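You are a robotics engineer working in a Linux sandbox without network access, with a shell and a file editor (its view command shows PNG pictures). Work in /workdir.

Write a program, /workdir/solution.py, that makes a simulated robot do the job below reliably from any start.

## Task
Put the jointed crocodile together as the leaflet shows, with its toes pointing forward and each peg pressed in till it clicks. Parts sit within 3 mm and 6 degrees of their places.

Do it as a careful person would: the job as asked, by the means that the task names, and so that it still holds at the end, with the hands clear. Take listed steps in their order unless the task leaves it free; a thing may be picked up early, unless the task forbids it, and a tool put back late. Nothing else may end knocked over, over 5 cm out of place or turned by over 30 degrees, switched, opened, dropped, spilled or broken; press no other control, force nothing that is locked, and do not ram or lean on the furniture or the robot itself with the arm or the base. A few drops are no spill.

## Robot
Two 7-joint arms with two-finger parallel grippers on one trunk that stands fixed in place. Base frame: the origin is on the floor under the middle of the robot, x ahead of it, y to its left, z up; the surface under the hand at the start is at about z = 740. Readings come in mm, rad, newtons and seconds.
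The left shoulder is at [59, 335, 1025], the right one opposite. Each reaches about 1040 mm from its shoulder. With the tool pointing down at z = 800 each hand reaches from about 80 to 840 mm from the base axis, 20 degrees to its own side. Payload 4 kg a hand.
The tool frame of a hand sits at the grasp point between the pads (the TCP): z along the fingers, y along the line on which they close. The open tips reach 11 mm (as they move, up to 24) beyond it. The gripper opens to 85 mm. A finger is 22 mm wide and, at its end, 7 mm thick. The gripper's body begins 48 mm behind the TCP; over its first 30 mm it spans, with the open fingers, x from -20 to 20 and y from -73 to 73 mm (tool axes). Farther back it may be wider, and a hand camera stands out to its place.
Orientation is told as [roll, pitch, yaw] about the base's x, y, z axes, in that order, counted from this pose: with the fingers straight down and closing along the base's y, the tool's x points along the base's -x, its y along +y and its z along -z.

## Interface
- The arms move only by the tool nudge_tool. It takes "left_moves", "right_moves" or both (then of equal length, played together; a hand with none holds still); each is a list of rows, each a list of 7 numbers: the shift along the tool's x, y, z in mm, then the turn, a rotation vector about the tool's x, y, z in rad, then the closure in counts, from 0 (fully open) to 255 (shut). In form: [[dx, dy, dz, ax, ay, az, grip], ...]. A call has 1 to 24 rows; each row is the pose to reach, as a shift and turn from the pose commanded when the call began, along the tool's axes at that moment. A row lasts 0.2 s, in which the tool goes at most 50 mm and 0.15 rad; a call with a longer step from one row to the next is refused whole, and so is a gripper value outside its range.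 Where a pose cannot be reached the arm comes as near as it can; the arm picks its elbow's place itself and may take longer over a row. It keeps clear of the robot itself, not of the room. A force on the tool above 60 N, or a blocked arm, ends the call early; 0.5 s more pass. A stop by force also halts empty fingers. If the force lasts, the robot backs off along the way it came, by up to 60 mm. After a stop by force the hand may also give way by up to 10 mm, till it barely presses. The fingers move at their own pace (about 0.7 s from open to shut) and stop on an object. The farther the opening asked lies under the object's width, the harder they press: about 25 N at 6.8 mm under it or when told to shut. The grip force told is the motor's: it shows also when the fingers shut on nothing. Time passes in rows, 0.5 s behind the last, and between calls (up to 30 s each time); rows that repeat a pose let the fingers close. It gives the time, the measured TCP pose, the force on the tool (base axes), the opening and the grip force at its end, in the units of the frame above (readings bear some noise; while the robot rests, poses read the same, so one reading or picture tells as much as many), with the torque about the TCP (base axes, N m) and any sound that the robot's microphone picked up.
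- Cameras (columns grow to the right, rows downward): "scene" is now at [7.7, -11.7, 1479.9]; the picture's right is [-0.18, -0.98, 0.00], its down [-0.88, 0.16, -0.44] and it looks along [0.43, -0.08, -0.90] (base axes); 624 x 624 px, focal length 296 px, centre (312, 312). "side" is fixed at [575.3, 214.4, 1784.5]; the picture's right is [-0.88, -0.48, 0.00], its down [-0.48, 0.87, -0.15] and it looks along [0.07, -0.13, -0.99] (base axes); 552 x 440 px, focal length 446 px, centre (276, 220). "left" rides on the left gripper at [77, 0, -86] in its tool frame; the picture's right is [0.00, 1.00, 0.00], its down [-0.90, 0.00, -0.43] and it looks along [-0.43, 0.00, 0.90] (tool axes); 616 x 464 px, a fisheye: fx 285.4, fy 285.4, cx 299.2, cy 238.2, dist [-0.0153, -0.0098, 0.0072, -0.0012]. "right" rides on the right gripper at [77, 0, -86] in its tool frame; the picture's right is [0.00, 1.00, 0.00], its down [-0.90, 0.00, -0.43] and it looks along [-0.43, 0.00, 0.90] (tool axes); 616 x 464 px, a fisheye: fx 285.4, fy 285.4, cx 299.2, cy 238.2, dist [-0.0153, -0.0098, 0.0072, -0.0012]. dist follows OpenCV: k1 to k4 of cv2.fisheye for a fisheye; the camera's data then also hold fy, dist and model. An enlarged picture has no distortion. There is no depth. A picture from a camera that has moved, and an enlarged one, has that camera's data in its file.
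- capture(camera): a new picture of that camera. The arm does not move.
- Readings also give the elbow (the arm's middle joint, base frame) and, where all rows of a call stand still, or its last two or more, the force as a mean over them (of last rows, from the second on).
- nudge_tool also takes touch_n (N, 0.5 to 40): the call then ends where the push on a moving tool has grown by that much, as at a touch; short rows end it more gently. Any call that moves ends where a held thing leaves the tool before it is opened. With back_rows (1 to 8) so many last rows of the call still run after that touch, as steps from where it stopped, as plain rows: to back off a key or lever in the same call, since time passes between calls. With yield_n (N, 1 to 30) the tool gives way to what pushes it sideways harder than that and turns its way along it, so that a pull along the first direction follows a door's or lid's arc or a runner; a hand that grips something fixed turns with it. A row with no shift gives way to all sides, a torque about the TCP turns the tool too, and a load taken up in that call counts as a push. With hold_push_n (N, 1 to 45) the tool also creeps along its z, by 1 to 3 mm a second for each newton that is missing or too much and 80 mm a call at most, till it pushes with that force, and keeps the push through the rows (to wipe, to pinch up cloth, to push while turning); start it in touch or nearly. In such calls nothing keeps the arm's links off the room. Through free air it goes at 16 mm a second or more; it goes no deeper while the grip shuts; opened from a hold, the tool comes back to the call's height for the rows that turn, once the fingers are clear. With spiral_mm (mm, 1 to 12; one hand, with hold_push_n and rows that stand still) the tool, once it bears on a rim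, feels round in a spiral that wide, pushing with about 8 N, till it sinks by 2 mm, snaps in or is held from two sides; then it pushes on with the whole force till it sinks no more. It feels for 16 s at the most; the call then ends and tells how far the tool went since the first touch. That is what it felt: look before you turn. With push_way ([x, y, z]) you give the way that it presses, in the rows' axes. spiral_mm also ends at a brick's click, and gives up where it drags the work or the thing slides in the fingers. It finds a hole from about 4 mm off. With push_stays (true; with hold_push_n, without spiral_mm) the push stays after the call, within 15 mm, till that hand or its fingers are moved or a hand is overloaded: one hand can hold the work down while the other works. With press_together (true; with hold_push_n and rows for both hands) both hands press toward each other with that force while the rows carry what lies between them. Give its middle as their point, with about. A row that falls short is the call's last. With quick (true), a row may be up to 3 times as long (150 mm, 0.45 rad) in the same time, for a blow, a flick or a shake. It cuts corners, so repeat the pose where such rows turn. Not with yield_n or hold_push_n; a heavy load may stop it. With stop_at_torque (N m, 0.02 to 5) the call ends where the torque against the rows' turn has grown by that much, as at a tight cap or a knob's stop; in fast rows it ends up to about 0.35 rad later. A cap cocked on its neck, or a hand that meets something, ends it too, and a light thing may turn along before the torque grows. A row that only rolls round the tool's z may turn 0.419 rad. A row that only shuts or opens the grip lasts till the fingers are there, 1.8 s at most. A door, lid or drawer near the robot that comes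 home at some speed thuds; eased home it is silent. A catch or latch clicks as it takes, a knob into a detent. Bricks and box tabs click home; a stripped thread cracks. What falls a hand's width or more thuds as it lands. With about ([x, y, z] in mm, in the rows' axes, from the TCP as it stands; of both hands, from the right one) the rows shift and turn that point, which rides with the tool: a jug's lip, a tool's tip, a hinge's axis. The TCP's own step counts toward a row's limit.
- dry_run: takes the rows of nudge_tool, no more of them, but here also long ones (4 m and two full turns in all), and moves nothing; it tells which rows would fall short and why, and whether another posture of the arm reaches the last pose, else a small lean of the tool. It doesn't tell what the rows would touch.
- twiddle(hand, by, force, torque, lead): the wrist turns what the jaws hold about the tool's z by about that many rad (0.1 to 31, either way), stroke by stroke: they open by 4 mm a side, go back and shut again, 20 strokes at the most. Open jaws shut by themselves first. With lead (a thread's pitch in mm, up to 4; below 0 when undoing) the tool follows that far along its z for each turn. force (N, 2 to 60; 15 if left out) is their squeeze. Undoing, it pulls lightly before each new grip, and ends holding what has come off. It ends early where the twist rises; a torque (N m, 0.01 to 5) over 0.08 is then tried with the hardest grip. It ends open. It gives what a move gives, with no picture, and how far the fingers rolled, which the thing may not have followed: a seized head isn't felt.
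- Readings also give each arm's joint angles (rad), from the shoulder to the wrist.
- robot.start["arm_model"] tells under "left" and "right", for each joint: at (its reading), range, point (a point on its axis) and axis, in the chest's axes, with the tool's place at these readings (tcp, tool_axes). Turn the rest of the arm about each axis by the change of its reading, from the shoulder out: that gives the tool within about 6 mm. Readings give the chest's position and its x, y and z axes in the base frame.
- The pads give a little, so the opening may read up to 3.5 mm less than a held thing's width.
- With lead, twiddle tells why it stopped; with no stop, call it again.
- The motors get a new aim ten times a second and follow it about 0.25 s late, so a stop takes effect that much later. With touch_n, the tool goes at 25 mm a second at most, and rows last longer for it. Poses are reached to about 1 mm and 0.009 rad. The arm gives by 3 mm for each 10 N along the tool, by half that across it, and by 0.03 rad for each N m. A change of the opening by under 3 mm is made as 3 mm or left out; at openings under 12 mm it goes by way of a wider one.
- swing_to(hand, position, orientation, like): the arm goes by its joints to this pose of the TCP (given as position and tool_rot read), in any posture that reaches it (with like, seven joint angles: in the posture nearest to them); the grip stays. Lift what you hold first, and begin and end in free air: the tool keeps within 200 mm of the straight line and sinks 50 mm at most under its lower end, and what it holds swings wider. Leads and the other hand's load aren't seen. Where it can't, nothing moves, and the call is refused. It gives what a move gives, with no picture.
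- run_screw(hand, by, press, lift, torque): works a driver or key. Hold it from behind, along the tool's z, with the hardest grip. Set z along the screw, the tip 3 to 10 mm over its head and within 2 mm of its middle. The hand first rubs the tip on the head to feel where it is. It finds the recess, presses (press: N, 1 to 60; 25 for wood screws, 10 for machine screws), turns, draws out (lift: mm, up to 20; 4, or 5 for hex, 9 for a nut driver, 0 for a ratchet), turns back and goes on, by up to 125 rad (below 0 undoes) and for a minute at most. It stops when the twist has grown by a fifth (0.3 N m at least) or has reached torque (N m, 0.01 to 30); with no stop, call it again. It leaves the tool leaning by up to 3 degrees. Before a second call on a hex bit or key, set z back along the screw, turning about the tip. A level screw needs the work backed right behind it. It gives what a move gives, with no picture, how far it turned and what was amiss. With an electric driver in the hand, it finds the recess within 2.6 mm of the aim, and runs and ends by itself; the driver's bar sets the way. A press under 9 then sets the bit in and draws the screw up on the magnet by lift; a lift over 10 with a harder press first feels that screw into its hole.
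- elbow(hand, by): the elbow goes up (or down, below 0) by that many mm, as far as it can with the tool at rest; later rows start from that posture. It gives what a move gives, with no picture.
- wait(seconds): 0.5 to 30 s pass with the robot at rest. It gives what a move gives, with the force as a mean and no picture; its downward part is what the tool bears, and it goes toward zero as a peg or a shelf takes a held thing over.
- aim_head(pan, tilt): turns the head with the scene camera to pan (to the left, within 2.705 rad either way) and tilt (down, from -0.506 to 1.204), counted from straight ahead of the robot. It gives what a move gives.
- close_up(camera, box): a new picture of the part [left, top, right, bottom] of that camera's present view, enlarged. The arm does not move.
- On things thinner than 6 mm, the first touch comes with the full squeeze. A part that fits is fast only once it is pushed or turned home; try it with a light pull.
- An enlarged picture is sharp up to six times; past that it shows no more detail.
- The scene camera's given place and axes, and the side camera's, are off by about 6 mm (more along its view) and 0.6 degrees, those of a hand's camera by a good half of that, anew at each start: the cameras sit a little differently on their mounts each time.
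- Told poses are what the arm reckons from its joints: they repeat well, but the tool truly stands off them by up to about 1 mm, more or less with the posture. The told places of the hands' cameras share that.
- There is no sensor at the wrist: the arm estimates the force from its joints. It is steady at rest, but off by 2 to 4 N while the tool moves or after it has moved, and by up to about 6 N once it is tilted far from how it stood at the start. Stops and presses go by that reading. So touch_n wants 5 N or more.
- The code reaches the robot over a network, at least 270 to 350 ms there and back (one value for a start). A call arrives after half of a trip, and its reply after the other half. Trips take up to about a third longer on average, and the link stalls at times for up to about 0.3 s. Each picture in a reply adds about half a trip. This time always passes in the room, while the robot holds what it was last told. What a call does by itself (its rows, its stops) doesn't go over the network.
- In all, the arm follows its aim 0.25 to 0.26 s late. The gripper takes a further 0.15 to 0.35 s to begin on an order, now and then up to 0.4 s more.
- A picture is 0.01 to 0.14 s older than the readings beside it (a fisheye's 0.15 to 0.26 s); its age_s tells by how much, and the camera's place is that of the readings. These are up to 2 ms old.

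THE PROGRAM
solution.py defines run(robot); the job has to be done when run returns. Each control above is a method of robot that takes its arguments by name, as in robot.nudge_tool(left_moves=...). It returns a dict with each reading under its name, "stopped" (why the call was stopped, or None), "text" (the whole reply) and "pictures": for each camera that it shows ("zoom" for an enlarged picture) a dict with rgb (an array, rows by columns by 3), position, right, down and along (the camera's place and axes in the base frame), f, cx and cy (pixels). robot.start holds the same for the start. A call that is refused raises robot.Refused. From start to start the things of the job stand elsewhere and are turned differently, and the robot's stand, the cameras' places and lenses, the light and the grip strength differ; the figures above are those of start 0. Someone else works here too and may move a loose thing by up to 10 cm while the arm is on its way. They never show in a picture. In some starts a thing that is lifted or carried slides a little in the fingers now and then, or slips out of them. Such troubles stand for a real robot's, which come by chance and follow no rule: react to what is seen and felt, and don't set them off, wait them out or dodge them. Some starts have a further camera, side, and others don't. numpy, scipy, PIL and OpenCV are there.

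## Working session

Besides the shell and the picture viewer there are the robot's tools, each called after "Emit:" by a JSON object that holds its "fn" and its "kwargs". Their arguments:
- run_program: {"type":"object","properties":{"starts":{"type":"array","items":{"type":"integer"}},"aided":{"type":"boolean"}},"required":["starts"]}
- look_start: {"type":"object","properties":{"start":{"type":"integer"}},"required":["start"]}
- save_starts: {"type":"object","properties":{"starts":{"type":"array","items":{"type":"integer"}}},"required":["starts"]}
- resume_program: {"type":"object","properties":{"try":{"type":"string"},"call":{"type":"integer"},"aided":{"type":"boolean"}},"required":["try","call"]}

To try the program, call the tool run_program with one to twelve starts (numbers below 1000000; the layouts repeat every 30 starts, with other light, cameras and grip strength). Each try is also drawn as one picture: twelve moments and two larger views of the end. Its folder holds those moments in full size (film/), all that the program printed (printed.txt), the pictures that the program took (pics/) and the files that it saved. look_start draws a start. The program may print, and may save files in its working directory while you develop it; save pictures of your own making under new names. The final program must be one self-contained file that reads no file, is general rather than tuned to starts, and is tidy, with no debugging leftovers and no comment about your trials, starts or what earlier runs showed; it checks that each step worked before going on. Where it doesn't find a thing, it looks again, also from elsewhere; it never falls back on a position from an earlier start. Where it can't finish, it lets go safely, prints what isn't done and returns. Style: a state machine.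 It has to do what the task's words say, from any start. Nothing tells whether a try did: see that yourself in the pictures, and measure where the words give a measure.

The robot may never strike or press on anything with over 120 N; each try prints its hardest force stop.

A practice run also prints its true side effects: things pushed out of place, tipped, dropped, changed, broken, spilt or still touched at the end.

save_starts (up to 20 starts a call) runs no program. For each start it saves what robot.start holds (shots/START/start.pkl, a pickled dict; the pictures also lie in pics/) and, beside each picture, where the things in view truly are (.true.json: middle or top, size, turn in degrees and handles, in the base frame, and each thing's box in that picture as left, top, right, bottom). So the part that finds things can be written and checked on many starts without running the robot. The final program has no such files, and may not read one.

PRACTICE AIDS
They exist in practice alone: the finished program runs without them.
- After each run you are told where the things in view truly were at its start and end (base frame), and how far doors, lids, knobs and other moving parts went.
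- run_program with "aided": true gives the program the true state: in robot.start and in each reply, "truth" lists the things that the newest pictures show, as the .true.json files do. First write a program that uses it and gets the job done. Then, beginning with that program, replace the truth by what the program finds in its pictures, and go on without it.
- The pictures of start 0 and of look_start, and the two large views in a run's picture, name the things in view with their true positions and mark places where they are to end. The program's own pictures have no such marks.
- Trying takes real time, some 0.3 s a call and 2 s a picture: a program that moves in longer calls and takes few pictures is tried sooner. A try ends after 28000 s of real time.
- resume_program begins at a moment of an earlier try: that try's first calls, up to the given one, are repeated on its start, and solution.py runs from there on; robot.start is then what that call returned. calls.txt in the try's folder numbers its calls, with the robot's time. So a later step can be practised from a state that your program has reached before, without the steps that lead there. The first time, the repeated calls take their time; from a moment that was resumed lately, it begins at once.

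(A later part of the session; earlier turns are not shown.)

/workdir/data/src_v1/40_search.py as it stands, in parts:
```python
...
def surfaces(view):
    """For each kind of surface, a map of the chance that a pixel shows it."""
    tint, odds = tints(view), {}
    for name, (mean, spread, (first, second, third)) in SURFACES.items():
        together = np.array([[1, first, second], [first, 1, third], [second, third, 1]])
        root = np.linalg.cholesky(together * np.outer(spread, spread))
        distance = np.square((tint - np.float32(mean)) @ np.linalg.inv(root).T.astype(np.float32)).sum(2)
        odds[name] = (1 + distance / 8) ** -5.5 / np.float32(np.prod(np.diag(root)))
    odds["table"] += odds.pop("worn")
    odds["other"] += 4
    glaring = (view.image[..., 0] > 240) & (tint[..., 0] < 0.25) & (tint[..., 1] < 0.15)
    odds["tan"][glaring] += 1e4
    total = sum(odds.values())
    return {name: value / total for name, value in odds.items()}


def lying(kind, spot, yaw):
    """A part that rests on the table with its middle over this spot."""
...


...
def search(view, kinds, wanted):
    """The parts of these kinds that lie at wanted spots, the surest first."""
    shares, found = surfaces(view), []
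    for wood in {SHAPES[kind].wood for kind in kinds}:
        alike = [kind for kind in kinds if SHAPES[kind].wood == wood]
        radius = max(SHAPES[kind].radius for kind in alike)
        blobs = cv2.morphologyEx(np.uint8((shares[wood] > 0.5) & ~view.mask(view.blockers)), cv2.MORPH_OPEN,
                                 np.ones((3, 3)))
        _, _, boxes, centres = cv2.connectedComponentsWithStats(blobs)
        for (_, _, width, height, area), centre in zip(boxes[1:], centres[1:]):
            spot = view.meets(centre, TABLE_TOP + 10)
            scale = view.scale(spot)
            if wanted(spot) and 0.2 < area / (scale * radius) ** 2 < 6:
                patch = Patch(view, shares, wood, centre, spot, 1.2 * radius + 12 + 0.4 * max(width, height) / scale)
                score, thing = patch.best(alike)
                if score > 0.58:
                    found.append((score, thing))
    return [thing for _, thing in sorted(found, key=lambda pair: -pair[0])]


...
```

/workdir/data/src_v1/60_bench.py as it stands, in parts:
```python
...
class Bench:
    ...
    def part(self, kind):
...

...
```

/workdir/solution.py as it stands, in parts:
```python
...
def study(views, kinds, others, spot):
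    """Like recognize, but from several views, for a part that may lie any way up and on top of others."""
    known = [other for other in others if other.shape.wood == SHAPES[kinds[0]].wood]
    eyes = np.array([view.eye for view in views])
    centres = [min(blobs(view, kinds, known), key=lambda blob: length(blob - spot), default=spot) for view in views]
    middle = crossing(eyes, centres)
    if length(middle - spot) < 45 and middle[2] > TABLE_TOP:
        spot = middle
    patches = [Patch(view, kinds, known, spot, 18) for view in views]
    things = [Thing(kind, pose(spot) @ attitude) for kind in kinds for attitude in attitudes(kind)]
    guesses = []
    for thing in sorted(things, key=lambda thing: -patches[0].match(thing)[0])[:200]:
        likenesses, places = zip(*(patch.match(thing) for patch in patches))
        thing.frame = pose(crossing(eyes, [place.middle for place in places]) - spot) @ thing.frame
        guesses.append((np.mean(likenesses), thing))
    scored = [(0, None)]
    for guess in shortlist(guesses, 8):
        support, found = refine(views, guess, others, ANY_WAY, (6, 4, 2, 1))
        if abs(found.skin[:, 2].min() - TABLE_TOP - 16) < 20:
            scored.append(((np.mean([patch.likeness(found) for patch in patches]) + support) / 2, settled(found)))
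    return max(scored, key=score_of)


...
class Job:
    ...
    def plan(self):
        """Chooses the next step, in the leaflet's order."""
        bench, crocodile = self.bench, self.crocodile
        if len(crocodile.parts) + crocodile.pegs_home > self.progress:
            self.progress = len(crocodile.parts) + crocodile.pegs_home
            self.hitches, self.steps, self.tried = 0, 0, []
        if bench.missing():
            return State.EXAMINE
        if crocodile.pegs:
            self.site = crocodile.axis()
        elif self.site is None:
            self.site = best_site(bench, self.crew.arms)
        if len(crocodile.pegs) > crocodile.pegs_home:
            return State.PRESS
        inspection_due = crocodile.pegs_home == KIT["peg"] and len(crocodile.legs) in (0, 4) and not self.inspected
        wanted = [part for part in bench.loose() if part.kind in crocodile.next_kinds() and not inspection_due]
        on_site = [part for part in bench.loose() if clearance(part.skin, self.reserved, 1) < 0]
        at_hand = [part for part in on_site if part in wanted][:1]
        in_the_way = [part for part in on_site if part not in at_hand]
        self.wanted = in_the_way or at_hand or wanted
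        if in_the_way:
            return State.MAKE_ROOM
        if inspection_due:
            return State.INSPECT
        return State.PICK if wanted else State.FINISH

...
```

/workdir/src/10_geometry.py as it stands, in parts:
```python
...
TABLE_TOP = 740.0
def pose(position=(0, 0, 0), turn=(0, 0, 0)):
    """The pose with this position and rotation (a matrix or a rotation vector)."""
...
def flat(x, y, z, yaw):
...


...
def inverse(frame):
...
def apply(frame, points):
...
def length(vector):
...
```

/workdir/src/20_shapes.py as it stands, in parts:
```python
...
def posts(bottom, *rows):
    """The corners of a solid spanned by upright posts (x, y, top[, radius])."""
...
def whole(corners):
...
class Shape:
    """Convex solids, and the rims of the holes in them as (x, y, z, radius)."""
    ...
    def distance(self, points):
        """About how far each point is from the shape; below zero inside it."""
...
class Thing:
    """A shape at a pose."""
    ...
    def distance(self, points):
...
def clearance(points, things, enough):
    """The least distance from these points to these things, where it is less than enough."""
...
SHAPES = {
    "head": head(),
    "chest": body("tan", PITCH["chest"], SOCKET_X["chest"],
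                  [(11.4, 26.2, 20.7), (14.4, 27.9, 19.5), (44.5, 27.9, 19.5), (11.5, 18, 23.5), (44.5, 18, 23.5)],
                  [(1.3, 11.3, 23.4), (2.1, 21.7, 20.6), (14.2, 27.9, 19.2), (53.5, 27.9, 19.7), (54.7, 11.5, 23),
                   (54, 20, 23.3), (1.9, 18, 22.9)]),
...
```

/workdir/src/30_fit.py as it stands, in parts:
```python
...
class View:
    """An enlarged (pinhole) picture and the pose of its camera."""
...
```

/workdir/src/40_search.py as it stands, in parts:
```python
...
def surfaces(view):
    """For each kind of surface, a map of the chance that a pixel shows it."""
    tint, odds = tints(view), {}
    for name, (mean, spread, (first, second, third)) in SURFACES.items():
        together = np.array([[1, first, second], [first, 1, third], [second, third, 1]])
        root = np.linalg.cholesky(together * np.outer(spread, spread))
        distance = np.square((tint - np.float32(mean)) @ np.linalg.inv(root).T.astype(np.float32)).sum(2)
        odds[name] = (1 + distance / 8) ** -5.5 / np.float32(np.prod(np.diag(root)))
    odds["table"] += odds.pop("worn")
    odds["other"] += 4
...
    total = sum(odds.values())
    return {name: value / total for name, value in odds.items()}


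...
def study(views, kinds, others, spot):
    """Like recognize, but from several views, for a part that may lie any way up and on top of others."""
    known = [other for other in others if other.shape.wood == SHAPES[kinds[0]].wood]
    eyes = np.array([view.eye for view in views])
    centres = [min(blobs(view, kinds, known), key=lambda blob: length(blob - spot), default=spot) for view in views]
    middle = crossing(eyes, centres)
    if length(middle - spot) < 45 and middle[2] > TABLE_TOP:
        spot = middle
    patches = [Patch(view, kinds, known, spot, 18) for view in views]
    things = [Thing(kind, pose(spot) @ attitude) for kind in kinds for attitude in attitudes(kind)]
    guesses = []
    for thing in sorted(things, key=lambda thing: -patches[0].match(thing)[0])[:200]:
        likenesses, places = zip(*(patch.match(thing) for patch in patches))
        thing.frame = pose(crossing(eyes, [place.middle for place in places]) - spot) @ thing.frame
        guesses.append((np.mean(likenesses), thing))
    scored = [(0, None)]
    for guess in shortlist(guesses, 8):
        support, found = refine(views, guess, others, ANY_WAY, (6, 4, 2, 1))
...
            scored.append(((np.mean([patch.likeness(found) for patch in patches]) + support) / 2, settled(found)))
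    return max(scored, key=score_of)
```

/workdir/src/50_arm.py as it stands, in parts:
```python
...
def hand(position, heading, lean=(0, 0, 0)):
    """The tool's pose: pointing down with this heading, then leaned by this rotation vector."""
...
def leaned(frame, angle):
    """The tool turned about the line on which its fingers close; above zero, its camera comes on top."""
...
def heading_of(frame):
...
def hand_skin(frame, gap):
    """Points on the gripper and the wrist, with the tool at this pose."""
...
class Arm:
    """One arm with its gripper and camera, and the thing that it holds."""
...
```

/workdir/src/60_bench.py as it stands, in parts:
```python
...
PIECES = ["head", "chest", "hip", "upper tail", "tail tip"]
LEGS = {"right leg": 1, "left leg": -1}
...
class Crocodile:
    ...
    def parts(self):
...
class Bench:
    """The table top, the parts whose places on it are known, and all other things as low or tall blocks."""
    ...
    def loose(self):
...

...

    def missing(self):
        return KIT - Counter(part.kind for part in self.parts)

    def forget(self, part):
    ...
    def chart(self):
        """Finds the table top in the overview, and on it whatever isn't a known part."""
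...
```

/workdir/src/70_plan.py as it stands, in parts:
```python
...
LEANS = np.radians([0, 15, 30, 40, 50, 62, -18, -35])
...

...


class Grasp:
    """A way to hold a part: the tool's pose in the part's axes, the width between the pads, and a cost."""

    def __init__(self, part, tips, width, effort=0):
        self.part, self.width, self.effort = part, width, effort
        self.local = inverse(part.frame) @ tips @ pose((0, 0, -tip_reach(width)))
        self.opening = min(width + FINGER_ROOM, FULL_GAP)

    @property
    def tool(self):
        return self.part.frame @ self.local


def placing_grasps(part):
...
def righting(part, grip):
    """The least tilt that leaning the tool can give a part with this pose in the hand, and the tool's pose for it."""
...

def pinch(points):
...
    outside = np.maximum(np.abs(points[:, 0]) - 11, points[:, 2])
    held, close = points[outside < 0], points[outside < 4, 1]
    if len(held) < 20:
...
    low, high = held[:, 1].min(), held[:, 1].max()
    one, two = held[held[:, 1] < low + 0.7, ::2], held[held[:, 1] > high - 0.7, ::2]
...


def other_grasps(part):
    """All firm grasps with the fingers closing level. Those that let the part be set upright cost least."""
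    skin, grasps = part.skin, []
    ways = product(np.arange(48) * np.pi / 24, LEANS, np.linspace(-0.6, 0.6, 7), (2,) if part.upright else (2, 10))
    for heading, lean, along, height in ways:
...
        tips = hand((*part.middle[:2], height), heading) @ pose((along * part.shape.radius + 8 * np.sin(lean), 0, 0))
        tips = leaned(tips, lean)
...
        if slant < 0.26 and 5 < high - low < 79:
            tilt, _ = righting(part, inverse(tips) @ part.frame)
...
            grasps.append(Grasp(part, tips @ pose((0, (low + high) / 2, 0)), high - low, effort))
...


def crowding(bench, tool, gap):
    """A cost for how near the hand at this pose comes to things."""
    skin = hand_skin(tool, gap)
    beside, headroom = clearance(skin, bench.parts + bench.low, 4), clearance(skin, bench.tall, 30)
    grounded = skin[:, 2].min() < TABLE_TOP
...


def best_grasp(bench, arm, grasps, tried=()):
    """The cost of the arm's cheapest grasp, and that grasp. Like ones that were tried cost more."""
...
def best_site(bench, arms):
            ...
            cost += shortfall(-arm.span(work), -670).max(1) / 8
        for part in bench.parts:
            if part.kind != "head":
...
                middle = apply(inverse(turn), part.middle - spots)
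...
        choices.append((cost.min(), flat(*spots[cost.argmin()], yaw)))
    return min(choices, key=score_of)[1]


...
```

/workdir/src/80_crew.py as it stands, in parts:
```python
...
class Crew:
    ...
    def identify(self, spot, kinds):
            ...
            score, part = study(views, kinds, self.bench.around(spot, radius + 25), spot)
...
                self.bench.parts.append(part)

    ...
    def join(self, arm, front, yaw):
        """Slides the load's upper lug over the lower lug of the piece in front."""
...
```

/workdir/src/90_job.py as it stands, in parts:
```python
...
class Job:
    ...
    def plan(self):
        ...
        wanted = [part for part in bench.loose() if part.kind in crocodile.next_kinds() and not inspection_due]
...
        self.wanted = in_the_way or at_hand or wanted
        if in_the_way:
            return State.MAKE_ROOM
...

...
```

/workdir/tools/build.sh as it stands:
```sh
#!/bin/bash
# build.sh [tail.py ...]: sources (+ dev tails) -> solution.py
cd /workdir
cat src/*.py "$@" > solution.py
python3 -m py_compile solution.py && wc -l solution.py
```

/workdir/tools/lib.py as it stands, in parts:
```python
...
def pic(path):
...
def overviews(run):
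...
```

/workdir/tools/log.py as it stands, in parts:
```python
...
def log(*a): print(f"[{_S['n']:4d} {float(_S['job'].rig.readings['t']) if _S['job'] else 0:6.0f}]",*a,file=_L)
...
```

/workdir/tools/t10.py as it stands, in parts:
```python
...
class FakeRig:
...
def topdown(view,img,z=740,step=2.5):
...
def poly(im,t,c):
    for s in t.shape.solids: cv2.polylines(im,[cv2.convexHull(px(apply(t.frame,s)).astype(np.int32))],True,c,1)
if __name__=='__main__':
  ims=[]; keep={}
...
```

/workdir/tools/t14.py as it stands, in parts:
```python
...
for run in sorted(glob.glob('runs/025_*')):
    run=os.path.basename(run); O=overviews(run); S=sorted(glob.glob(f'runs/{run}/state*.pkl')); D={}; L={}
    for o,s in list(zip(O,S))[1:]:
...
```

```bash
cd /workdir; python3 - <<'EOF'
def sub(f,a,b,n=1):
    s=open(f).read(); assert s.count(a)>=1,(f,a); open(f,'w').write(s.replace(a,b,n))
S='src/40_search.py'
sub(S,'''    glaring = (view.image[..., 0] > 240) & (tint[..., 0] < 0.25) & (tint[..., 1] < 0.15)
    odds["tan"][glaring] += 1e4
''','''    glaring, yellow = view.image[..., 0] > 240, tint[..., 1] > 0.08
    odds["tan"][glaring & ~yellow & (tint[..., 0] < 0.25)] += 1e4
    odds["orange"][glaring & yellow] += 1e4
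''')
sub(S,'if abs(found.skin[:, 2].min() - TABLE_TOP - 16) < 20:','if -15 < found.skin[:, 2].min() - TABLE_TOP < 36:')
sub('src/80_crew.py','if score > 0.58:','if score > 0.53:')
P='src/70_plan.py'
s=open(P).read()
a=s.index('# The room that building takes'); b=s.index('class Grasp')
s=s[:a]+'''# The room that building takes, about the head's pose: for each piece in turn, and then for the legs.
STRETCHES = [whole(posts(-50, *[(x, y, 99) for x, y in corners])) for corners in (
    [(-102, 22), (-40, 50), (25, 50)], [(0, 50), (92, 50)], [(56, 50), (148, 50)], [(112, 48), (198, 46)],
    [(162, 47), (215, 46), (285, 16)], [(-12, 88), (120, 88)])]
ZONES = [Shape("other", STRETCHES[:step + 1]) for step in range(len(STRETCHES))]
SITE = ZONES[-1]


'''+s[b:]
a=s.index('def pinch'); b=s.index('def crowding')
s=s[:a]+'''def pinch(points):
    """For a part's points in the fingertips' axes: its least and greatest y between the pads, how far
    the two places of contact lie opposite each other, and a slant that would turn it or squeeze it out."""
    outside = np.maximum(np.abs(points[:, 0]) - 11, points[:, 2])
    held, close = points[outside < 0], points[outside < 4, 1]
    if len(held) < 20:
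        return 0, 0, 0, np.inf
    low, high = held[:, 1].min(), held[:, 1].max()
    one, two = held[held[:, 1] < low + 0.7, ::2], held[held[:, 1] > high - 0.7, ::2]
    overlap = np.minimum(one.max(0), two.max(0)) - np.maximum(one.min(0), two.min(0))
    slant = max(length(overlap.clip(max=0)) / (high - low + 1), (low - close.min()) / 4, (close.max() - high) / 4)
    return low, high, max(overlap.min(), 0), slant


def other_grasps(part):
    """All firm grasps with the fingers closing level. Those that let the part be set upright cost least."""
    skin, grasps = part.skin, []
    ways = product(np.arange(48) * np.pi / 24, LEANS, np.linspace(-0.6, 0.6, 7), (2,) if part.upright else (2, 10))
    for heading, lean, along, height in ways:
        height += max(skin[:, 2].min(), TABLE_TOP) + 11 * abs(np.sin(lean))
        tips = hand((*part.middle[:2], height), heading) @ pose((along * part.shape.radius + 8 * np.sin(lean), 0, 0))
        tips = leaned(tips, lean)
        low, high, overlap, slant = pinch(apply(inverse(tips), skin))
        if slant < 0.26 and 5 < high - low < 79:
            tilt, _ = righting(part, inverse(tips) @ part.frame)
            effort = 3 * abs(lean) + 8 * slant + 8 / (2 + overlap) + 2 * abs(along) + (high - low) / 60 + 12 * tilt
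            grasps.append(Grasp(part, tips @ pose((0, (low + high) / 2, 0)), high - low, effort))
    return grasps + placing_grasps(part)


'''+s[b:]
s=s.replace('''        for part in bench.parts:
            if part.kind != "head":
                middle = apply(inverse(turn), part.middle - spots)
                cost += np.clip((0.8 * part.shape.radius - SITE.distance(middle)) / 12, 0, 1)
''','''        for part in bench.parts:
            if part.kind != "head":
                zone = ZONES[PIECES.index(part.kind) - 1] if part.kind in PIECES else SITE if part.kind in LEGS else ZONES[2]
                middle = apply(inverse(turn), part.middle - spots)
                cost += np.clip((0.8 * part.shape.radius - zone.distance(middle)) / 12, 0, 1)
''')
open(P,'w').write(s)
J='src/90_job.py'
sub(J,'''        on_site = [part for part in bench.loose() if clearance(part.skin, self.reserved, 1) < 0]
        at_hand = [part for part in on_site if part in wanted][:1]
        in_the_way = [part for part in on_site if part not in at_hand]
        self.wanted = in_the_way or at_hand or wanted
''','''        in_the_way = bench.loose_on(Thing("zone", self.site, ZONES[len(crocodile.pieces) - crocodile.awaits_peg]))
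        at_hand = [part for part in in_the_way + bench.loose_on(*self.reserved) if part in wanted][:1]
        in_the_way = [part for part in in_the_way if part not in at_hand]
        self.wanted = in_the_way or at_hand or wanted
''')
sub('src/60_bench.py','''    def missing(self):''','''    def loose_on(self, area):
        return [part for part in self.loose() if area.distance(part.skin).min() < 0]

    def missing(self):''')
EOF
python3 tools/t13.py | head -2
cat > tools/t15.py <<'EOF'
exec(open('/workdir/tools/lib.py').read())
for k in SHAPES:
    if k=='left leg': continue
    p=lying(k,(500,0),0); G=other_grasps(p)[:-1]; by={}
    for g in sorted(G,key=lambda g:g.effort):
        lean=round(np.degrees(np.arcsin(g.tool[2,0]))); by.setdefault(lean,[]).append(g)
    print(k,len(G))
    for lean in (0,30,50):
        out=[];seen=[]
        for g in by.get(lean,[]):
            h=round(np.degrees(heading_of(g.tool)))%180
            if all(min(abs(h-x),180-abs(h-x))>20 for x in seen): seen.append(h); out.append(f'h{h} w{g.width:.0f} e{g.effort:.1f}')
        print('   ',lean,' | '.join(out[:5]))
EOF
python3 tools/t15.py
```

```text
0.6535618957941498
{'table': 0.0, 'other': 0.06, 'tan': 0.18, 'dark': 0.02, 'red': 0.04, 'orange': 0.69}
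head 444
    0 h0 w46 e2.0 | h22 w52 e6.6 | h158 w51 e6.8 | h45 w57 e7.6
    30 h0 w46 e3.7 | h150 w53 e5.1 | h30 w53 e6.4 | h127 w50 e8.4 | h60 w60 e8.6
    50 h0 w46 e4.4 | h150 w53 e5.4 | h30 w53 e6.0 | h127 w49 e10.2
chest 1364
    0 h0 w56 e1.4 | h68 w69 e4.1 | h112 w69 e4.1 | h90 w78 e5.3 | h45 w71 e5.3
    30 h0 w56 e2.9 | h90 w78 e4.9 | h68 w69 e6.1 | h112 w69 e6.1 | h45 w71 e6.8
    50 h0 w56 e3.9 | h90 w78 e5.7 | h128 w71 e7.8 | h52 w71 e7.8 | h150 w69 e8.5
hip 1309
    0 h0 w56 e3.3 | h112 w70 e4.1 | h68 w70 e4.1 | h45 w73 e5.2 | h135 w73 e5.2
    30 h0 w56 e3.7 | h68 w70 e4.7 | h112 w70 e4.7 | h90 w78 e4.9 | h135 w73 e6.8
    50 h0 w56 e4.8 | h112 w70 e5.5 | h68 w70 e5.5 | h90 w78 e5.7 | h45 w73 e7.8
upper tail 1113
    0 h0 w43 e3.1 | h112 w62 e4.4 | h82 w72 e5.2 | h45 w61 e5.6 | h135 w61 e5.6
    30 h0 w40 e4.7 | h90 w72 e4.8 | h68 w62 e5.2 | h112 w62 e5.2 | h45 w61 e7.1
    50 h90 w72 e5.6 | h0 w47 e5.6 | h112 w62 e6.4 | h68 w62 e6.4 | h135 w61 e8.2
tail tip 344
    0 h0 w34 e3.5
    30 h7 w20 e3.7 | h158 w36 e6.8 | h45 w35 e7.4 | h135 w35 e7.4 | h68 w34 e8.7
    50 h0 w20 e4.2 | h45 w35 e8.4 | h135 w35 e8.4 | h22 w36 e8.8 | h158 w36 e8.8
right leg 1082
    0 h68 w39 e2.2 | h142 w25 e3.4 | h7 w63 e5.3 | h120 w30 e5.3 | h30 w58 e6.1
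    30 h68 w39 e3.3 | h142 w25 e4.8 | h15 w59 e5.3 | h90 w37 e6.7 | h120 w30 e7.2
    50 h68 w39 e4.3 | h142 w25 e5.5 | h120 w24 e6.7 | h90 w37 e7.2 | h8 w63 e7.7
peg 831
    0 h0 w13 e1.3 | h90 w35 e2.4 | h112 w33 e6.2 | h68 w33 e6.2 | h30 w16 e6.9
    30 h0 w13 e3.0 | h90 w35 e4.0 | h150 w16 e7.4 | h30 w16 e7.4 | h112 w33 e7.5
    50 h0 w13 e4.4 | h90 w35 e4.9 | h30 w16 e6.7 | h150 w16 e7.2 | h68 w33 e8.4
```

```bash
cd /workdir; ls runs/025_start14 | grep -v -E "^(ov|state|study)"; grep -E "body|centre off|push|INSPECT|STRAIGHT" runs/025_start{11,14,27}/log.txt | cut -d: -f2- | cut -c1-230; tools/build.sh tools/dev.py tools/log.py
```

```text
calls.txt
film
film.png
log.txt
pics
printed.txt
solution.py
[ 242    458]    push pre=False from 7.7 to 0.0 F=[4, 8, 8, 14] stray=1.6 clicked=True
[ 343    649]    push pre=False from 8.2 to 0.1 F=[5, 10, 9, 15] stray=1.4 clicked=True
[ 425    795]    push pre=False from 7.0 to 0.1 F=[3, 5, 8, 16] stray=0.9 clicked=True
[ 504    940]    push pre=False from 8.6 to 0.0 F=[4, 9, 6, 14] stray=1.8 clicked=True
[ 507    948] INSPECT (real 851)
[ 514    956]   body [[0.0, -0.0, 1.2], [-0.5, 1.0, -0.2], [-0.7, 1.0, 0.8], [-1.4, 1.7, -0.5]] legs [] bend 1.7 sway 1.3
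[ 845   1560] INSPECT (real 1275)
[ 855   1565]   body [[0.2, 0.1, 0.6], [-0.3, 0.5, -0.5], [-0.4, 0.5, 1.0], [-1.2, 1.4, -0.6]] legs [[-0.5, 0.0, 0.8], [-0.4, 0.3, -0.1], [-0.6, 0.3, 0.4], [0.0, -0.6, 1.2]] bend 1.5 sway 1.0
[ 255    501]    push pre=False from 13.0 to -0.3 F=[2, 3, 9, 14, 19, 18, 25] stray=1.5 clicked=True
[ 339    650]    push pre=False from 8.3 to -0.2 F=[4, 9, 15, 14, 22] stray=1.9 clicked=True
[ 436    824]    push pre=False from 8.7 to -0.2 F=[3, 8, 9, 14, 21] stray=0.4 clicked=True
[ 561   1064]    push pre=False from 8.7 to 0.1 F=[4, 8, 15, 14, 21] stray=1.3 clicked=True
[ 564   1072] INSPECT (real 938)
[ 571   1079]   body [[0.6, 0.1, 0.2], [0.7, 0.3, 1.9], [1.2, 2.0, -0.8], [0.8, 1.8, 0.6]] legs [] bend 2.7 sway 2.2
[ 571   1079] STRAIGHTEN (real 946)
[ 571   1079]   centre off 0.7
[ 577   1096]   centre off -0.1
[ 584   1108]   centre off -0.5
[ 591   1119]   centre off 0.6
[ 600   1132]   centre off -0.1
[ 607   1144]   centre off -0.1
[ 614   1157] INSPECT (real 992)
[ 622   1163]   body [[0.3, -0.1, -1.0], [0.2, -1.4, -1.4], [0.3, -2.6, -1.1], [0.2, -3.2, -1.6]] legs [] bend 1.6 sway 4.3
[ 622   1163] STRAIGHTEN (real 1000)
[ 622   1163]   centre off -1.2
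[ 628   1180]   centre off 0.2
[ 634   1191]   centre off -0.0
[ 641   1203]   centre off -0.1
[ 648   1214]   centre off 0.2
[ 654   1225]   centre off -0.2
[ 661   1238] INSPECT (real 1047)
[ 669   1245]   body [[0.5, 0.2, 0.2], [0.3, 0.0, 0.1], [0.5, -0.2, 0.6], [0.2, 0.3, -0.6]] legs [] bend 1.2 sway 0.3
[ 788   1456] INSPECT (real 1190)
[ 799   1463]   body [[0.5, 0.1, -0.0], [0.1, -0.2, 0.1], [0.5, 0.1, 0.7], [0.2, 0.6, -0.5]] legs [[-0.2, 0.5, -1.0], [-0.2, 0.2, 1.6], [0.5, 0.5, 0.2], [-0.1, -0.4, -0.2]] bend 1.2 sway 0.4
[ 212    427]    push pre=False from 8.4 to -0.2 F=[3, 11, 14, 12, 20] stray=3.6 clicked=True
[ 289    575]    push pre=False from 8.9 to 0.0 F=[4, 10, 16, 15, 22] stray=2.1 clicked=True
[ 375    732]    push pre=False from 8.6 to 0.1 F=[4, 10, 16, 16, 25] stray=1.0 clicked=True
[ 456    880]    push pre=False from 8.7 to 0.0 F=[4, 9, 15, 14, 23] stray=1.1 clicked=True
[ 459    889] INSPECT (real 825)
[ 466    896]   body [[-0.2, -0.1, 0.1], [-0.7, 0.2, 0.7], [-0.6, 0.9, -1.2], [-0.5, 0.0, 0.7]] legs [] bend 1.9 sway 0.6
[ 618   1190] INSPECT (real 1032)
[ 629   1196]   body [[-0.0, 0.1, 0.6], [-0.1, 0.6, 1.0], [0.1, 1.5, -1.0], [0.1, 0.8, 0.8]] legs [[0.1, -0.3, 0.2], [-0.1, 0.0, -0.6], [-0.1, -0.7, 0.4], [-0.3, 0.4, -1.4]] bend 2.1 sway 1.3
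2138 solution.py
```

Emit:
{"fn": "run_program", "kwargs": {"starts": [1,3,4,6,8,9]}}

```text
start 1: the program ran to its end; ended at 1464 s after 833 calls; force stops 0; side effects: none; picture: runs/026_start1/film.png
truly, at the start (base frame, mm): crocodile head middle [712.0, 133.0, 752.0], turned -151.0 degrees; chest piece middle [566.0, 0.0, 752.0], turned -72.0 degrees; hip piece middle [517.0, 96.0, 752.0], turned 57.0 degrees; upper tail piece middle [648.0, 264.0, 752.0], turned 120.0 degrees; tail tip middle [387.0, 13.0, 752.0], turned -155.0 degrees; right leg middle [738.0, 351.0, 750.0], turned 68.0 degrees; left leg middle [639.0, -155.0, 750.0], turned -153.0 degrees; right leg middle [329.0, -63.0, 750.0], turned -120.0 degrees; left leg middle [802.0, 83.0, 750.0], turned -167.0 degrees; hinge peg middle [780.0, -28.0, 746.0], turned 157.0 degrees; hinge peg middle [708.0, -110.0, 746.0], turned 154.0 degrees; hinge peg middle [571.0, -180.0, 746.0], turned -6.0 degrees; hinge peg middle [660.0, -69.0, 746.0], turned 109.0 degrees
truly, at the end (base frame, mm): crocodile head middle [540.0, -109.0, 752.0], turned 90.0 degrees; chest piece middle [541.0, -39.0, 752.0], turned 89.0 degrees; hip piece middle [542.0, 17.0, 752.0], turned 90.0 degrees; upper tail piece middle [542.0, 70.0, 752.0], turned 89.0 degrees; tail tip middle [543.0, 136.0, 752.0], turned 89.0 degrees; right leg middle [496.0, 13.0, 750.0], turned 90.0 degrees; left leg middle [587.0, -39.0, 750.0], turned 89.0 degrees; right leg middle [496.0, -39.0, 750.0], turned 89.0 degrees; left leg middle [587.0, 13.0, 750.0], turned 91.0 degrees; hinge peg middle [543.0, 95.0, 760.0], turned 47.0 degrees; hinge peg middle [542.0, 45.0, 760.0], turned -94.0 degrees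; hinge peg middle [541.0, -66.0, 760.0], turned -95.0 degrees; hinge peg middle [542.0, -11.0, 760.0], turned -86.0 degrees
The crocodile is put together.

start 3: the program ran to its end; ended at 687 s after 272 calls; force stops 0; side effects: none; picture: runs/026_start3/film.png
truly, at the start (base frame, mm): crocodile head middle [731.0, 172.0, 752.0], turned 174.0 degrees; chest piece middle [476.0, 89.0, 752.0], turned 76.0 degrees; hip piece middle [721.0, 23.0, 752.0], turned -10.0 degrees; upper tail piece middle [761.0, 403.0, 752.0], turned 108.0 degrees; tail tip middle [612.0, 295.0, 752.0], turned 115.0 degrees; right leg middle [715.0, 312.0, 750.0], turned -47.0 degrees; left leg middle [782.0, -61.0, 750.0], turned 126.0 degrees; right leg middle [950.0, 239.0, 750.0], turned -111.0 degrees; left leg middle [621.0, 57.0, 750.0], turned 124.0 degrees; hinge peg middle [408.0, 32.0, 746.0], turned 38.0 degrees; hinge peg middle [604.0, -78.0, 746.0], turned -44.0 degrees; hinge peg middle [669.0, -229.0, 746.0], turned 116.0 degrees; hinge peg middle [566.0, 132.0, 746.0], turned -14.0 degrees
truly, at the end (base frame, mm): crocodile head middle [562.0, -45.0, 752.0], turned 119.0 degrees; chest piece middle [476.0, 89.0, 752.0], turned 76.0 degrees; hip piece middle [721.0, 23.0, 752.0], turned -10.0 degrees; upper tail piece middle [761.0, 403.0, 752.0], turned 108.0 degrees; tail tip middle [612.0, 295.0, 752.0], turned 115.0 degrees; right leg middle [715.0, 312.0, 750.0], turned -47.0 degrees; left leg middle [782.0, -61.0, 750.0], turned 126.0 degrees; right leg middle [950.0, 239.0, 750.0], turned -111.0 degrees; left leg middle [621.0, 57.0, 750.0], turned 124.0 degrees; hinge peg middle [408.0, 32.0, 746.0], turned 38.0 degrees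; hinge peg middle [619.0, -67.0, 747.0], turned 34.0 degrees; hinge peg middle [669.0, -229.0, 746.0], turned 116.0 degrees; hinge peg middle [566.0, 132.0, 746.0], turned -14.0 degrees
PLACE_HEAD: the head has slipped out of the fingers
FETCH: the left hand shut to 35 mm, not to 50
FETCH: the head has slipped out of the fingers
FETCH: the left hand shut to 35 mm, not to 50
FETCH: the head has slipped out of the fingers
FETCH: the left hand shut to 17 mm, not to 31
FETCH: the left hand shut to 36 mm, not to 49
FETCH: the left hand shut to 32 mm, not to 50
FETCH: the left hand shut to 17 mm, not to 31
FETCH: the head has slipped out of the fingers
Not done: 1 x head to fit, 1 x chest to fit, 1 x hip to fit, 1 x upper tail to fit, 1 x tail tip to fit, 2 x right leg to fit, 2 x left leg to fit, 4 x peg to fit, the crocodile to straighten and check

start 4: the program ran to its end; ended at 1739 s after 961 calls; force stops 0; side effects: none; picture: runs/026_start4/film.png
truly, at the start (base frame, mm): crocodile head middle [758.0, 58.0, 752.0], turned -106.0 degrees; chest piece middle [687.0, -206.0, 752.0], turned -19.0 degrees; hip piece middle [507.0, -17.0, 752.0], turned -136.0 degrees; upper tail piece middle [700.0, 183.0, 752.0], turned 25.0 degrees; tail tip middle [335.0, -76.0, 752.0], turned 23.0 degrees; right leg middle [596.0, 62.0, 750.0], turned -56.0 degrees; left leg middle [523.0, -165.0, 750.0], turned 176.0 degrees; right leg middle [644.0, 18.0, 750.0], turned -46.0 degrees; left leg middle [732.0, -80.0, 750.0], turned -62.0 degrees; hinge peg middle [554.0, 138.0, 746.0], turned -137.0 degrees; hinge peg middle [466.0, -122.0, 746.0], turned 119.0 degrees; hinge peg middle [631.0, -57.0, 746.0], turned 139.0 degrees; hinge peg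 middle [600.0, -88.0, 746.0], turned 33.0 degrees
truly, at the end (base frame, mm): crocodile head middle [592.0, 43.0, 752.0], turned -138.0 degrees; chest piece middle [539.0, -4.0, 752.0], turned -138.0 degrees; hip piece middle [498.0, -41.0, 752.0], turned -138.0 degrees; upper tail piece middle [459.0, -76.0, 752.0], turned -139.0 degrees; tail tip middle [409.0, -120.0, 752.0], turned -138.0 degrees; right leg middle [570.0, -38.0, 750.0], turned -140.0 degrees; left leg middle [509.0, 29.0, 750.0], turned -136.0 degrees; right leg middle [532.0, -72.0, 750.0], turned -136.0 degrees; left leg middle [471.0, -5.0, 750.0], turned -136.0 degrees; hinge peg middle [477.0, -60.0, 760.0], turned 42.0 degrees; hinge peg middle [519.0, -23.0, 760.0], turned -132.0 degrees; hinge peg middle [560.0, 14.0, 760.0], turned -139.0 degrees; hinge peg middle [440.0, -93.0, 760.0], turned -137.0 degrees
The crocodile is put together.

start 6: the program ran to its end; ended at 1307 s after 690 calls; force stops 0; side effects: none; picture: runs/026_start6/film.png
truly, at the start (base frame, mm): crocodile head middle [437.0, 84.0, 752.0], turned 168.0 degrees; chest piece middle [528.0, -26.0, 752.0], turned -171.0 degrees; hip piece middle [593.0, -153.0, 752.0], turned -21.0 degrees; upper tail piece middle [750.0, 320.0, 752.0], turned -87.0 degrees; tail tip middle [342.0, 32.0, 752.0], turned 133.0 degrees; right leg middle [685.0, 119.0, 750.0], turned -61.0 degrees; left leg middle [586.0, 77.0, 750.0], turned -21.0 degrees; right leg middle [734.0, 23.0, 750.0], turned -157.0 degrees; left leg middle [776.0, 165.0, 750.0], turned -137.0 degrees; hinge peg middle [767.0, -62.0, 746.0], turned -105.0 degrees; hinge peg middle [625.0, 183.0, 746.0], turned 46.0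 degrees; hinge peg middle [505.0, 170.0, 746.0], turned -105.0 degrees; hinge peg middle [674.0, -283.0, 746.0], turned -100.0 degrees
truly, at the end (base frame, mm): crocodile head middle [632.0, -1.0, 752.0], turned -180.0 degrees; chest piece middle [562.0, -1.0, 752.0], turned -180.0 degrees; hip piece middle [506.0, -2.0, 752.0], turned -179.0 degrees; upper tail piece middle [453.0, -1.0, 752.0], turned 180.0 degrees; tail tip middle [387.0, -1.0, 752.0], turned -179.0 degrees; right leg middle [562.0, -46.0, 750.0], turned 180.0 degrees; left leg middle [562.0, 44.0, 750.0], turned -180.0 degrees; right leg middle [510.0, -47.0, 750.0], turned 180.0 degrees; left leg middle [509.0, 44.0, 750.0], turned -178.0 degrees; hinge peg middle [428.0, -1.0, 760.0], turned -171.0 degrees; hinge peg middle [478.0, -2.0, 760.0], turned -43.0 degrees; hinge peg middle [589.0, -1.0, 760.0], turned 175.0 degrees; hinge peg middle [534.0, -1.0, 760.0], turned -178.0 degrees
PIN: the peg has slid in the fingers
RECOVER: something is under the peg
RECOVER: the peg has slipped out of the fingers
The crocodile is put together.

start 8: the program ran to its end; ended at 291 s after 156 calls; force stops 0; side effects: none; picture: runs/026_start8/film.png
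truly, at the start (base frame, mm): crocodile head middle [819.0, 206.0, 752.0], turned -81.0 degrees; chest piece middle [469.0, 148.0, 752.0], turned -1.0 degrees; hip piece middle [705.0, 115.0, 752.0], turned -158.0 degrees; upper tail piece middle [676.0, 231.0, 752.0], turned 5.0 degrees; tail tip middle [376.0, 65.0, 752.0], turned -177.0 degrees; right leg middle [603.0, 161.0, 750.0], turned -78.0 degrees; left leg middle [559.0, -190.0, 750.0], turned -63.0 degrees; right leg middle [449.0, 21.0, 750.0], turned -46.0 degrees; left leg middle [539.0, -67.0, 750.0], turned -119.0 degrees; hinge peg middle [508.0, 62.0, 746.0], turned 63.0 degrees; hinge peg middle [665.0, 12.0, 746.0], turned -29.0 degrees; hinge peg middle [461.0, -130.0, 746.0], turned -76.0 degrees; hinge peg middle [584.0, 3.0, 746.0], turned 176.0 degrees; jointed crocodile leaflet middle [895.0, -115.0, 873.0], turned -141.0 degrees
truly, at the end (base frame, mm): crocodile head middle [405.0, 35.0, 752.0], turned -79.0 degrees; chest piece middle [516.0, 230.0, 752.0], turned -10.0 degrees; hip piece middle [705.0, 115.0, 752.0], turned -158.0 degrees; upper tail piece middle [676.0, 231.0, 752.0], turned 5.0 degrees; tail tip middle [725.0, 324.0, 752.0], turned -177.0 degrees; right leg middle [603.0, 161.0, 750.0], turned -78.0 degrees; left leg middle [559.0, -190.0, 750.0], turned -63.0 degrees; right leg middle [646.0, 323.0, 750.0], turned -46.0 degrees; left leg middle [539.0, -67.0, 750.0], turned -119.0 degrees; hinge peg middle [508.0, 62.0, 746.0], turned 63.0 degrees; hinge peg middle [665.0, 12.0, 746.0], turned -29.0 degrees; hinge peg middle [461.0, -130.0, 746.0], turned -76.0 degrees; hinge peg middle [584.0, 3.0, 746.0], turned 176.0 degrees
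SURVEY: the left arm fell short
RECOVER: the left arm fell short
RECOVER: the left arm fell short
RECOVER: the left arm fell short
RECOVER: the left arm fell short
RECOVER: the left arm fell short
RECOVER: the left arm fell short
RECOVER: the left arm fell short
RECOVER: the left arm fell short
RECOVER: the left arm fell short
Not done: 1 x head to fit, 1 x chest to fit, 1 x hip to fit, 1 x upper tail to fit, 1 x tail tip to fit, 2 x right leg to fit, 2 x left leg to fit, 4 x peg to fit, the crocodile to straighten and check

start 9: the program ran to its end; ended at 1796 s after 967 calls; force stops 0; side effects: none; picture: runs/026_start9/film.png
truly, at the start (base frame, mm): crocodile head middle [583.0, -136.0, 752.0], turned 99.0 degrees; chest piece middle [477.0, -7.0, 752.0], turned 63.0 degrees; hip piece middle [705.0, -91.0, 752.0], turned 131.0 degrees; upper tail piece middle [770.0, 195.0, 752.0], turned 32.0 degrees; tail tip middle [375.0, -110.0, 752.0], turned -86.0 degrees; right leg middle [701.0, 50.0, 750.0], turned -87.0 degrees; left leg middle [643.0, 177.0, 750.0], turned 133.0 degrees; right leg middle [525.0, -224.0, 750.0], turned 35.0 degrees; left leg middle [784.0, -45.0, 750.0], turned 81.0 degrees; hinge peg middle [531.0, -310.0, 746.0], turned 49.0 degrees; hinge peg middle [649.0, -201.0, 746.0], turned -9.0 degrees; hinge peg middle [614.0, -262.0, 746.0], turned -26.0 degrees; hinge peg middle [392.0, 37.0, 746.0], turned -148.0 degrees
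truly, at the end (base frame, mm): crocodile head middle [526.0, -122.0, 752.0], turned 91.0 degrees; chest piece middle [525.0, -52.0, 752.0], turned 90.0 degrees; hip piece middle [524.0, 3.0, 752.0], turned 92.0 degrees; upper tail piece middle [524.0, 56.0, 752.0], turned 89.0 degrees; tail tip middle [524.0, 122.0, 752.0], turned 91.0 degrees; right leg middle [480.0, -52.0, 750.0], turned 89.0 degrees; left leg middle [570.0, -53.0, 750.0], turned 89.0 degrees; right leg middle [480.0, -3.0, 750.0], turned 93.0 degrees; left leg middle [570.0, 1.0, 750.0], turned 92.0 degrees; hinge peg middle [523.0, 31.0, 760.0], turned -66.0 degrees; hinge peg middle [524.0, 81.0, 760.0], turned -13.0 degrees; hinge peg middle [525.0, -24.0, 760.0], turned -62.0 degrees; hinge peg middle [525.0, -80.0, 760.0], turned 87.0 degrees
PICK: the peg has slipped out of the fingers
The crocodile is put together.
```

```bash
cd /workdir; cat > tools/lg.sh <<'EOF'
#!/bin/bash
# lg.sh RUN [first_call last_call]: condensed log
grep -v -E "measure.*True|forget.*True" /workdir/runs/$1/log.txt | sed -E 's/array//g; s/ +/ /g; s/\(real [0-9]+\)//; s/^\[ ?([0-9]+) +[0-9]+\]/\1/; s/-0\.([] ])/0\1/g; s/\.([] ,])/\1/g' | awk -v a=${2:-0} -v b=${3:-99999} '$1>=a && $1<=b' | cut -c1-${W:-170}
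EOF
chmod +x tools/lg.sh; tools/lg.sh 026_start3 66 170 | grep -v -E "SURVEY|RECOVER|EXAMINE|PICK"; echo; tools/lg.sh 026_start8 120 150; grep -E "^(14[3-8]):" runs/026_start8/calls.txt
```

```text
68 scene fix [ 0.03 0.74 -0.67 -0.41 -0.1 -0.44] [0.7 1 0.2 0.4 0.2 0.2 0.5 0.3 0.3]
68 missing {}
70 swing_to left
71 pick left head w 46 lean -0 effort 0.0 at [687.57 175.69 740.03 0 0 173.73] stretch 665 crowd 0.0
76 feel left [ 0 0 -26.8] 6N left 0.2
77 squeeze 46 -> 46.0
79 PLACE_HEAD 
79 set_down at [524 -32 740 0 0 105] lean 0
80 ! nudge_tool stopped in row 12 (left hand): the held thing left the tool; the commanded pose is now the []
80 HITCH the head has slipped out of the fingers
80 picture 1
90 study ['head'] at [541 -4 750] views 3 -> 0.76 ('head', ([518.89, 24.75, 740 , 0 , 0 , 129.73]), 'upright') [(0.55, 175), (0.73, 0), (0.49, 136), (0.74, 0), (0.51, 46)
90 FETCH 
90 pick left head w 50 lean 15 effort 4.6 at [518.89 24.75 740 0 0 129.73] stretch 597 crowd 0.0
96 feel left [ 0 0 -27.3] 6N left -0.5
97 HITCH the left hand shut to 35 mm, not to 50
97 picture 2
101 swing_to left
109 study ['head'] at [537 -17 750] views 3 -> 0.86 ('head', ([521.22, 14.39, 740 , 0 , 0 , 115.17]), 'upright') [(0.69, 175), (0.62, 173), (0.54, 42), (0.94, 0), (0.53, 
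109 FETCH 
109 pick left head w 50 lean 15 effort 5.0 at [521.22 14.39 740 0 0 115.17] stretch 578 crowd 0.9
117 feel left [ 0 0 -26.7] 6N left 0.3
118 squeeze 50 -> 46.8
120 ! nudge_tool stopped in row 4 (left hand): the held thing left the tool; the commanded pose is now the []
120 HITCH the head has slipped out of the fingers
120 picture 3
130 study ['head'] at [543 -26 750] views 3 -> 0.82 ('head', ([518.81, 0.95, 740 , 0 , 0 , 129.63]), 'upright') [(0.75, 174), (0.88, 0), (0.48, 161), (0.88, 0), (0.54, 47
130 FETCH 
130 pick left head w 50 lean 15 effort 4.6 at [518.81 0.95 740 0 0 129.63] stretch 613 crowd 0.0
132 swing_to right
139 feel left [ 0 0 -27.3] 6N left -0.5
140 HITCH the left hand shut to 35 mm, not to 50
140 picture 4
144 swing_to left
152 study ['head'] at [541 -36 750] views 3 -> 0.74 ('head', ([519.78, -9.98, 740 , 0 , 0 , 123.56]), 'upright') [(0.45, 127), (0.58, 174), (0.74, 3), (0.75, 3), (0.39, 1
152 FETCH 
152 pick left head w 50 lean 15 effort 4.7 at [519.78 -9.98 740 0 0 123.56] stretch 575 crowd 1.0
160 feel left [ 0 0 -27] 6N left -0.6
161 squeeze 50 -> 48.1
163 ! nudge_tool stopped in row 4 (left hand): the held thing left the tool; the commanded pose is now the []
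163 HITCH the head has slipped out of the fingers
163 picture 5

121 feel left [ 0 0 -27.1] 6N left 0.4
122 squeeze 25 -> 24.8
124 set_down at [412.41 -5.77 740.07 0.11 -0.12 -78.66] lean 50
128 feel left [ 0 0 -32.8] 6N left 6.4 load z 0.3
131 SURVEY 
132 ! nudge_tool ['left hand out of reach, approached as far as the arm can: row 2 (row 2: joint 4 at its end (1 is at the shoulder); short']
132 HITCH the left arm fell short
132 picture 3
132 RECOVER 
134 ! nudge_tool ['left hand out of reach, approached as far as the arm can: row 1 (row 1: joint 4 at its end (1 is at the shoulder); short']
134 HITCH the left arm fell short
134 picture 4
134 RECOVER 
136 ! nudge_tool ['left hand out of reach, approached as far as the arm can: row 1 (row 1: joint 4 at its end (1 is at the shoulder); short']
136 HITCH the left arm fell short
136 picture 5
136 RECOVER 
138 ! nudge_tool ['left hand out of reach, approached as far as the arm can: row 1 (row 1: joint 4 at its end (1 is at the shoulder); short']
138 HITCH the left arm fell short
138 picture 6
138 RECOVER 
140 ! nudge_tool ['left hand out of reach, approached as far as the arm can: row 1 (row 1: joint 4 at its end (1 is at the shoulder); short']
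140 HITCH the left arm fell short
140 picture 7
140 RECOVER 
142 ! nudge_tool ['left hand out of reach, approached as far as the arm can: row 1 (row 1: joint 4 at its end (1 is at the shoulder); short']
142 HITCH the left arm fell short
142 picture 8
142 RECOVER 
144 ! nudge_tool ['left hand out of reach, approached as far as the arm can: row 1 (row 1: joint 4 at its end (1 is at the shoulder); short']
144 HITCH the left arm fell short
144 picture 9
144 RECOVER 
146 ! nudge_tool ['left hand out of reach, approached as far as the arm can: row 1 (row 1: joint 4 at its end (1 is at the shoulder); short']
146 HITCH the left arm fell short
146 picture 10
146 RECOVER 
148 ! nudge_tool ['left hand out of reach, approached as far as the arm can: row 1 (row 1: joint 4 at its end (1 is at the shoulder); short']
148 HITCH the left arm fell short
148 picture 11
148 RECOVER 
150 ! nudge_tool ['left hand out of reach, approached as far as the arm can: row 1 (row 1: joint 4 at its end (1 is at the shoulder); short']
150 HITCH the left arm fell short
150 picture 12
150 GIVE_UP 
```

```bash
cd /workdir; cat > tools/t16.py <<'EOF'
exec(open('/workdir/tools/t10.py').read().split("if __name__")[0])
def bench_of(run,k):
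    O=overviews(run); S=sorted(glob.glob(f'runs/{run}/state*.pkl')); i=[int(s[-8:-4]) for s in S].index(k)
    st=pickle.load(open(S[i],'rb')); B=Bench(); B.overview=View(pic(O[i]),st['cam']); B.parts=P=[Thing(*p) for p in st['parts']]
    c=B.crocodile; c.pieces=[P[j] for j in st['pieces']]; c.pegs=[P[j] for j in st['pegs']]; c.pegs_home=st['home']; c.legs={(P[a],P[b].kind):P[b] for a,b in st['legs']}
    return B,st,[Arm(FakeRig(0),s) for s in('left','right')]
if __name__=='__main__':
    J=FakeRig(0).readings['arm_model']['left']
    J=J['joints'] if 'joints' in J else J
    print([ (np.round(j['range'],2).tolist()) for j in J]); 
    P=[np.array(j['point']) for j in J]; A=[np.array(j['axis']) for j in J]
    for q in (J[3]['range'][1],2.5,2.4,2.2):
        w=P[3]+Rotation.from_rotvec(A[3]*(q-J[3]['at'])).apply(P[5]-P[3]); print(q,length(w-P[1]))
    print(os.listdir('runs/026_start3').count('x'),[s[-8:-4] for s in sorted(glob.glob('runs/026_start3/state*'))][:5])
    B,st,arms=bench_of('026_start3',int(sorted(glob.glob('runs/026_start3/state*'))[2][-8:-4]))
    h=Thing('head',flat(518.89,24.75,740,np.radians(129.73))); B.parts.append(h); B.chart()
    g=placing_grasps(h)[0]; sk=hand_skin(g.tool,g.opening)
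    print([best_grasp(B,a,[g])[0] for a in arms],[(t.kind,t.middle.round(),round(clearance(sk,[t],10),1)) for t in B.parts+B.low if clearance(sk,[t],10)<10])
EOF
python3 tools/t16.py
```

```text
Traceback (most recent call last):
  File "/workdir/tools/t16.py", line 10, in <module>
    print([ (np.round(j['range'],2).tolist()) for j in J]);
                      ~^^^^^^^^^
TypeError: string indices must be integers, not 'str'
```

```bash
cd /workdir; python3 -c "
import pickle
J=pickle.load(open('shots/0/start.pkl','rb'))['arm_model']['left']; print({k:(type(v).__name__,len(v)) for k,v in J.items()})"; sed -i "s/    J=J\['joints'\] if 'joints' in J else J/    J=[dict(zip(('at','range','point','axis'),z)) for z in zip(J['at'],J['range'],J['point'],J['axis'])]/" tools/t16.py; python3 tools/t16.py
```

```text
{'at': ('list', 7), 'range': ('list', 7), 'point': ('list', 7), 'axis': ('list', 7), 'slides': ('list', 7), 'tcp': ('list', 3), 'tool_axes': ('list', 3)}
[[-3.05, 3.05], [-2.2, 2.2], [-3.05, 3.05], [0.03, 2.53], [-3.05, 3.05], [-2.04, 2.04], [-3.05, 3.05]]
2.53073 240.11497398984199
2.5 249.69921248122657
2.4 281.06511945402855
2.2 343.5245962470946
0 ['0009', '0071', '0083', '0102', '0123']
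[np.float64(26.455898990985574), np.float64(26.55858899957141)] [('head', array([546.,  -8., 753.]), np.float64(5.1)), ('low', array([536., -78., 752.]), np.float64(-4.0))]
```

```bash
cd /workdir; cat >> tools/t16.py <<'EOF'
    v=B.overview; im=topdown(v,(255*(v.image/255)**.7).astype(np.uint8)[...,::-1].copy())
    for t in B.low: poly(im,t,(0,255,255))
    for t in B.tall: poly(im,t,(0,0,255))
    for t in B.parts: poly(im,t,(255,255,0))
    sh=topdown(v,np.repeat((surfaces(v)['table']*255).astype(np.uint8)[...,None],3,2))
    cv2.imwrite('view/a.png',cv2.resize(np.hstack([im[120:400,100:420],sh[120:400,100:420]]),None,fx=2,fy=2))
EOF
python3 tools/t16.py >/dev/null
```

```text
(no output)
```

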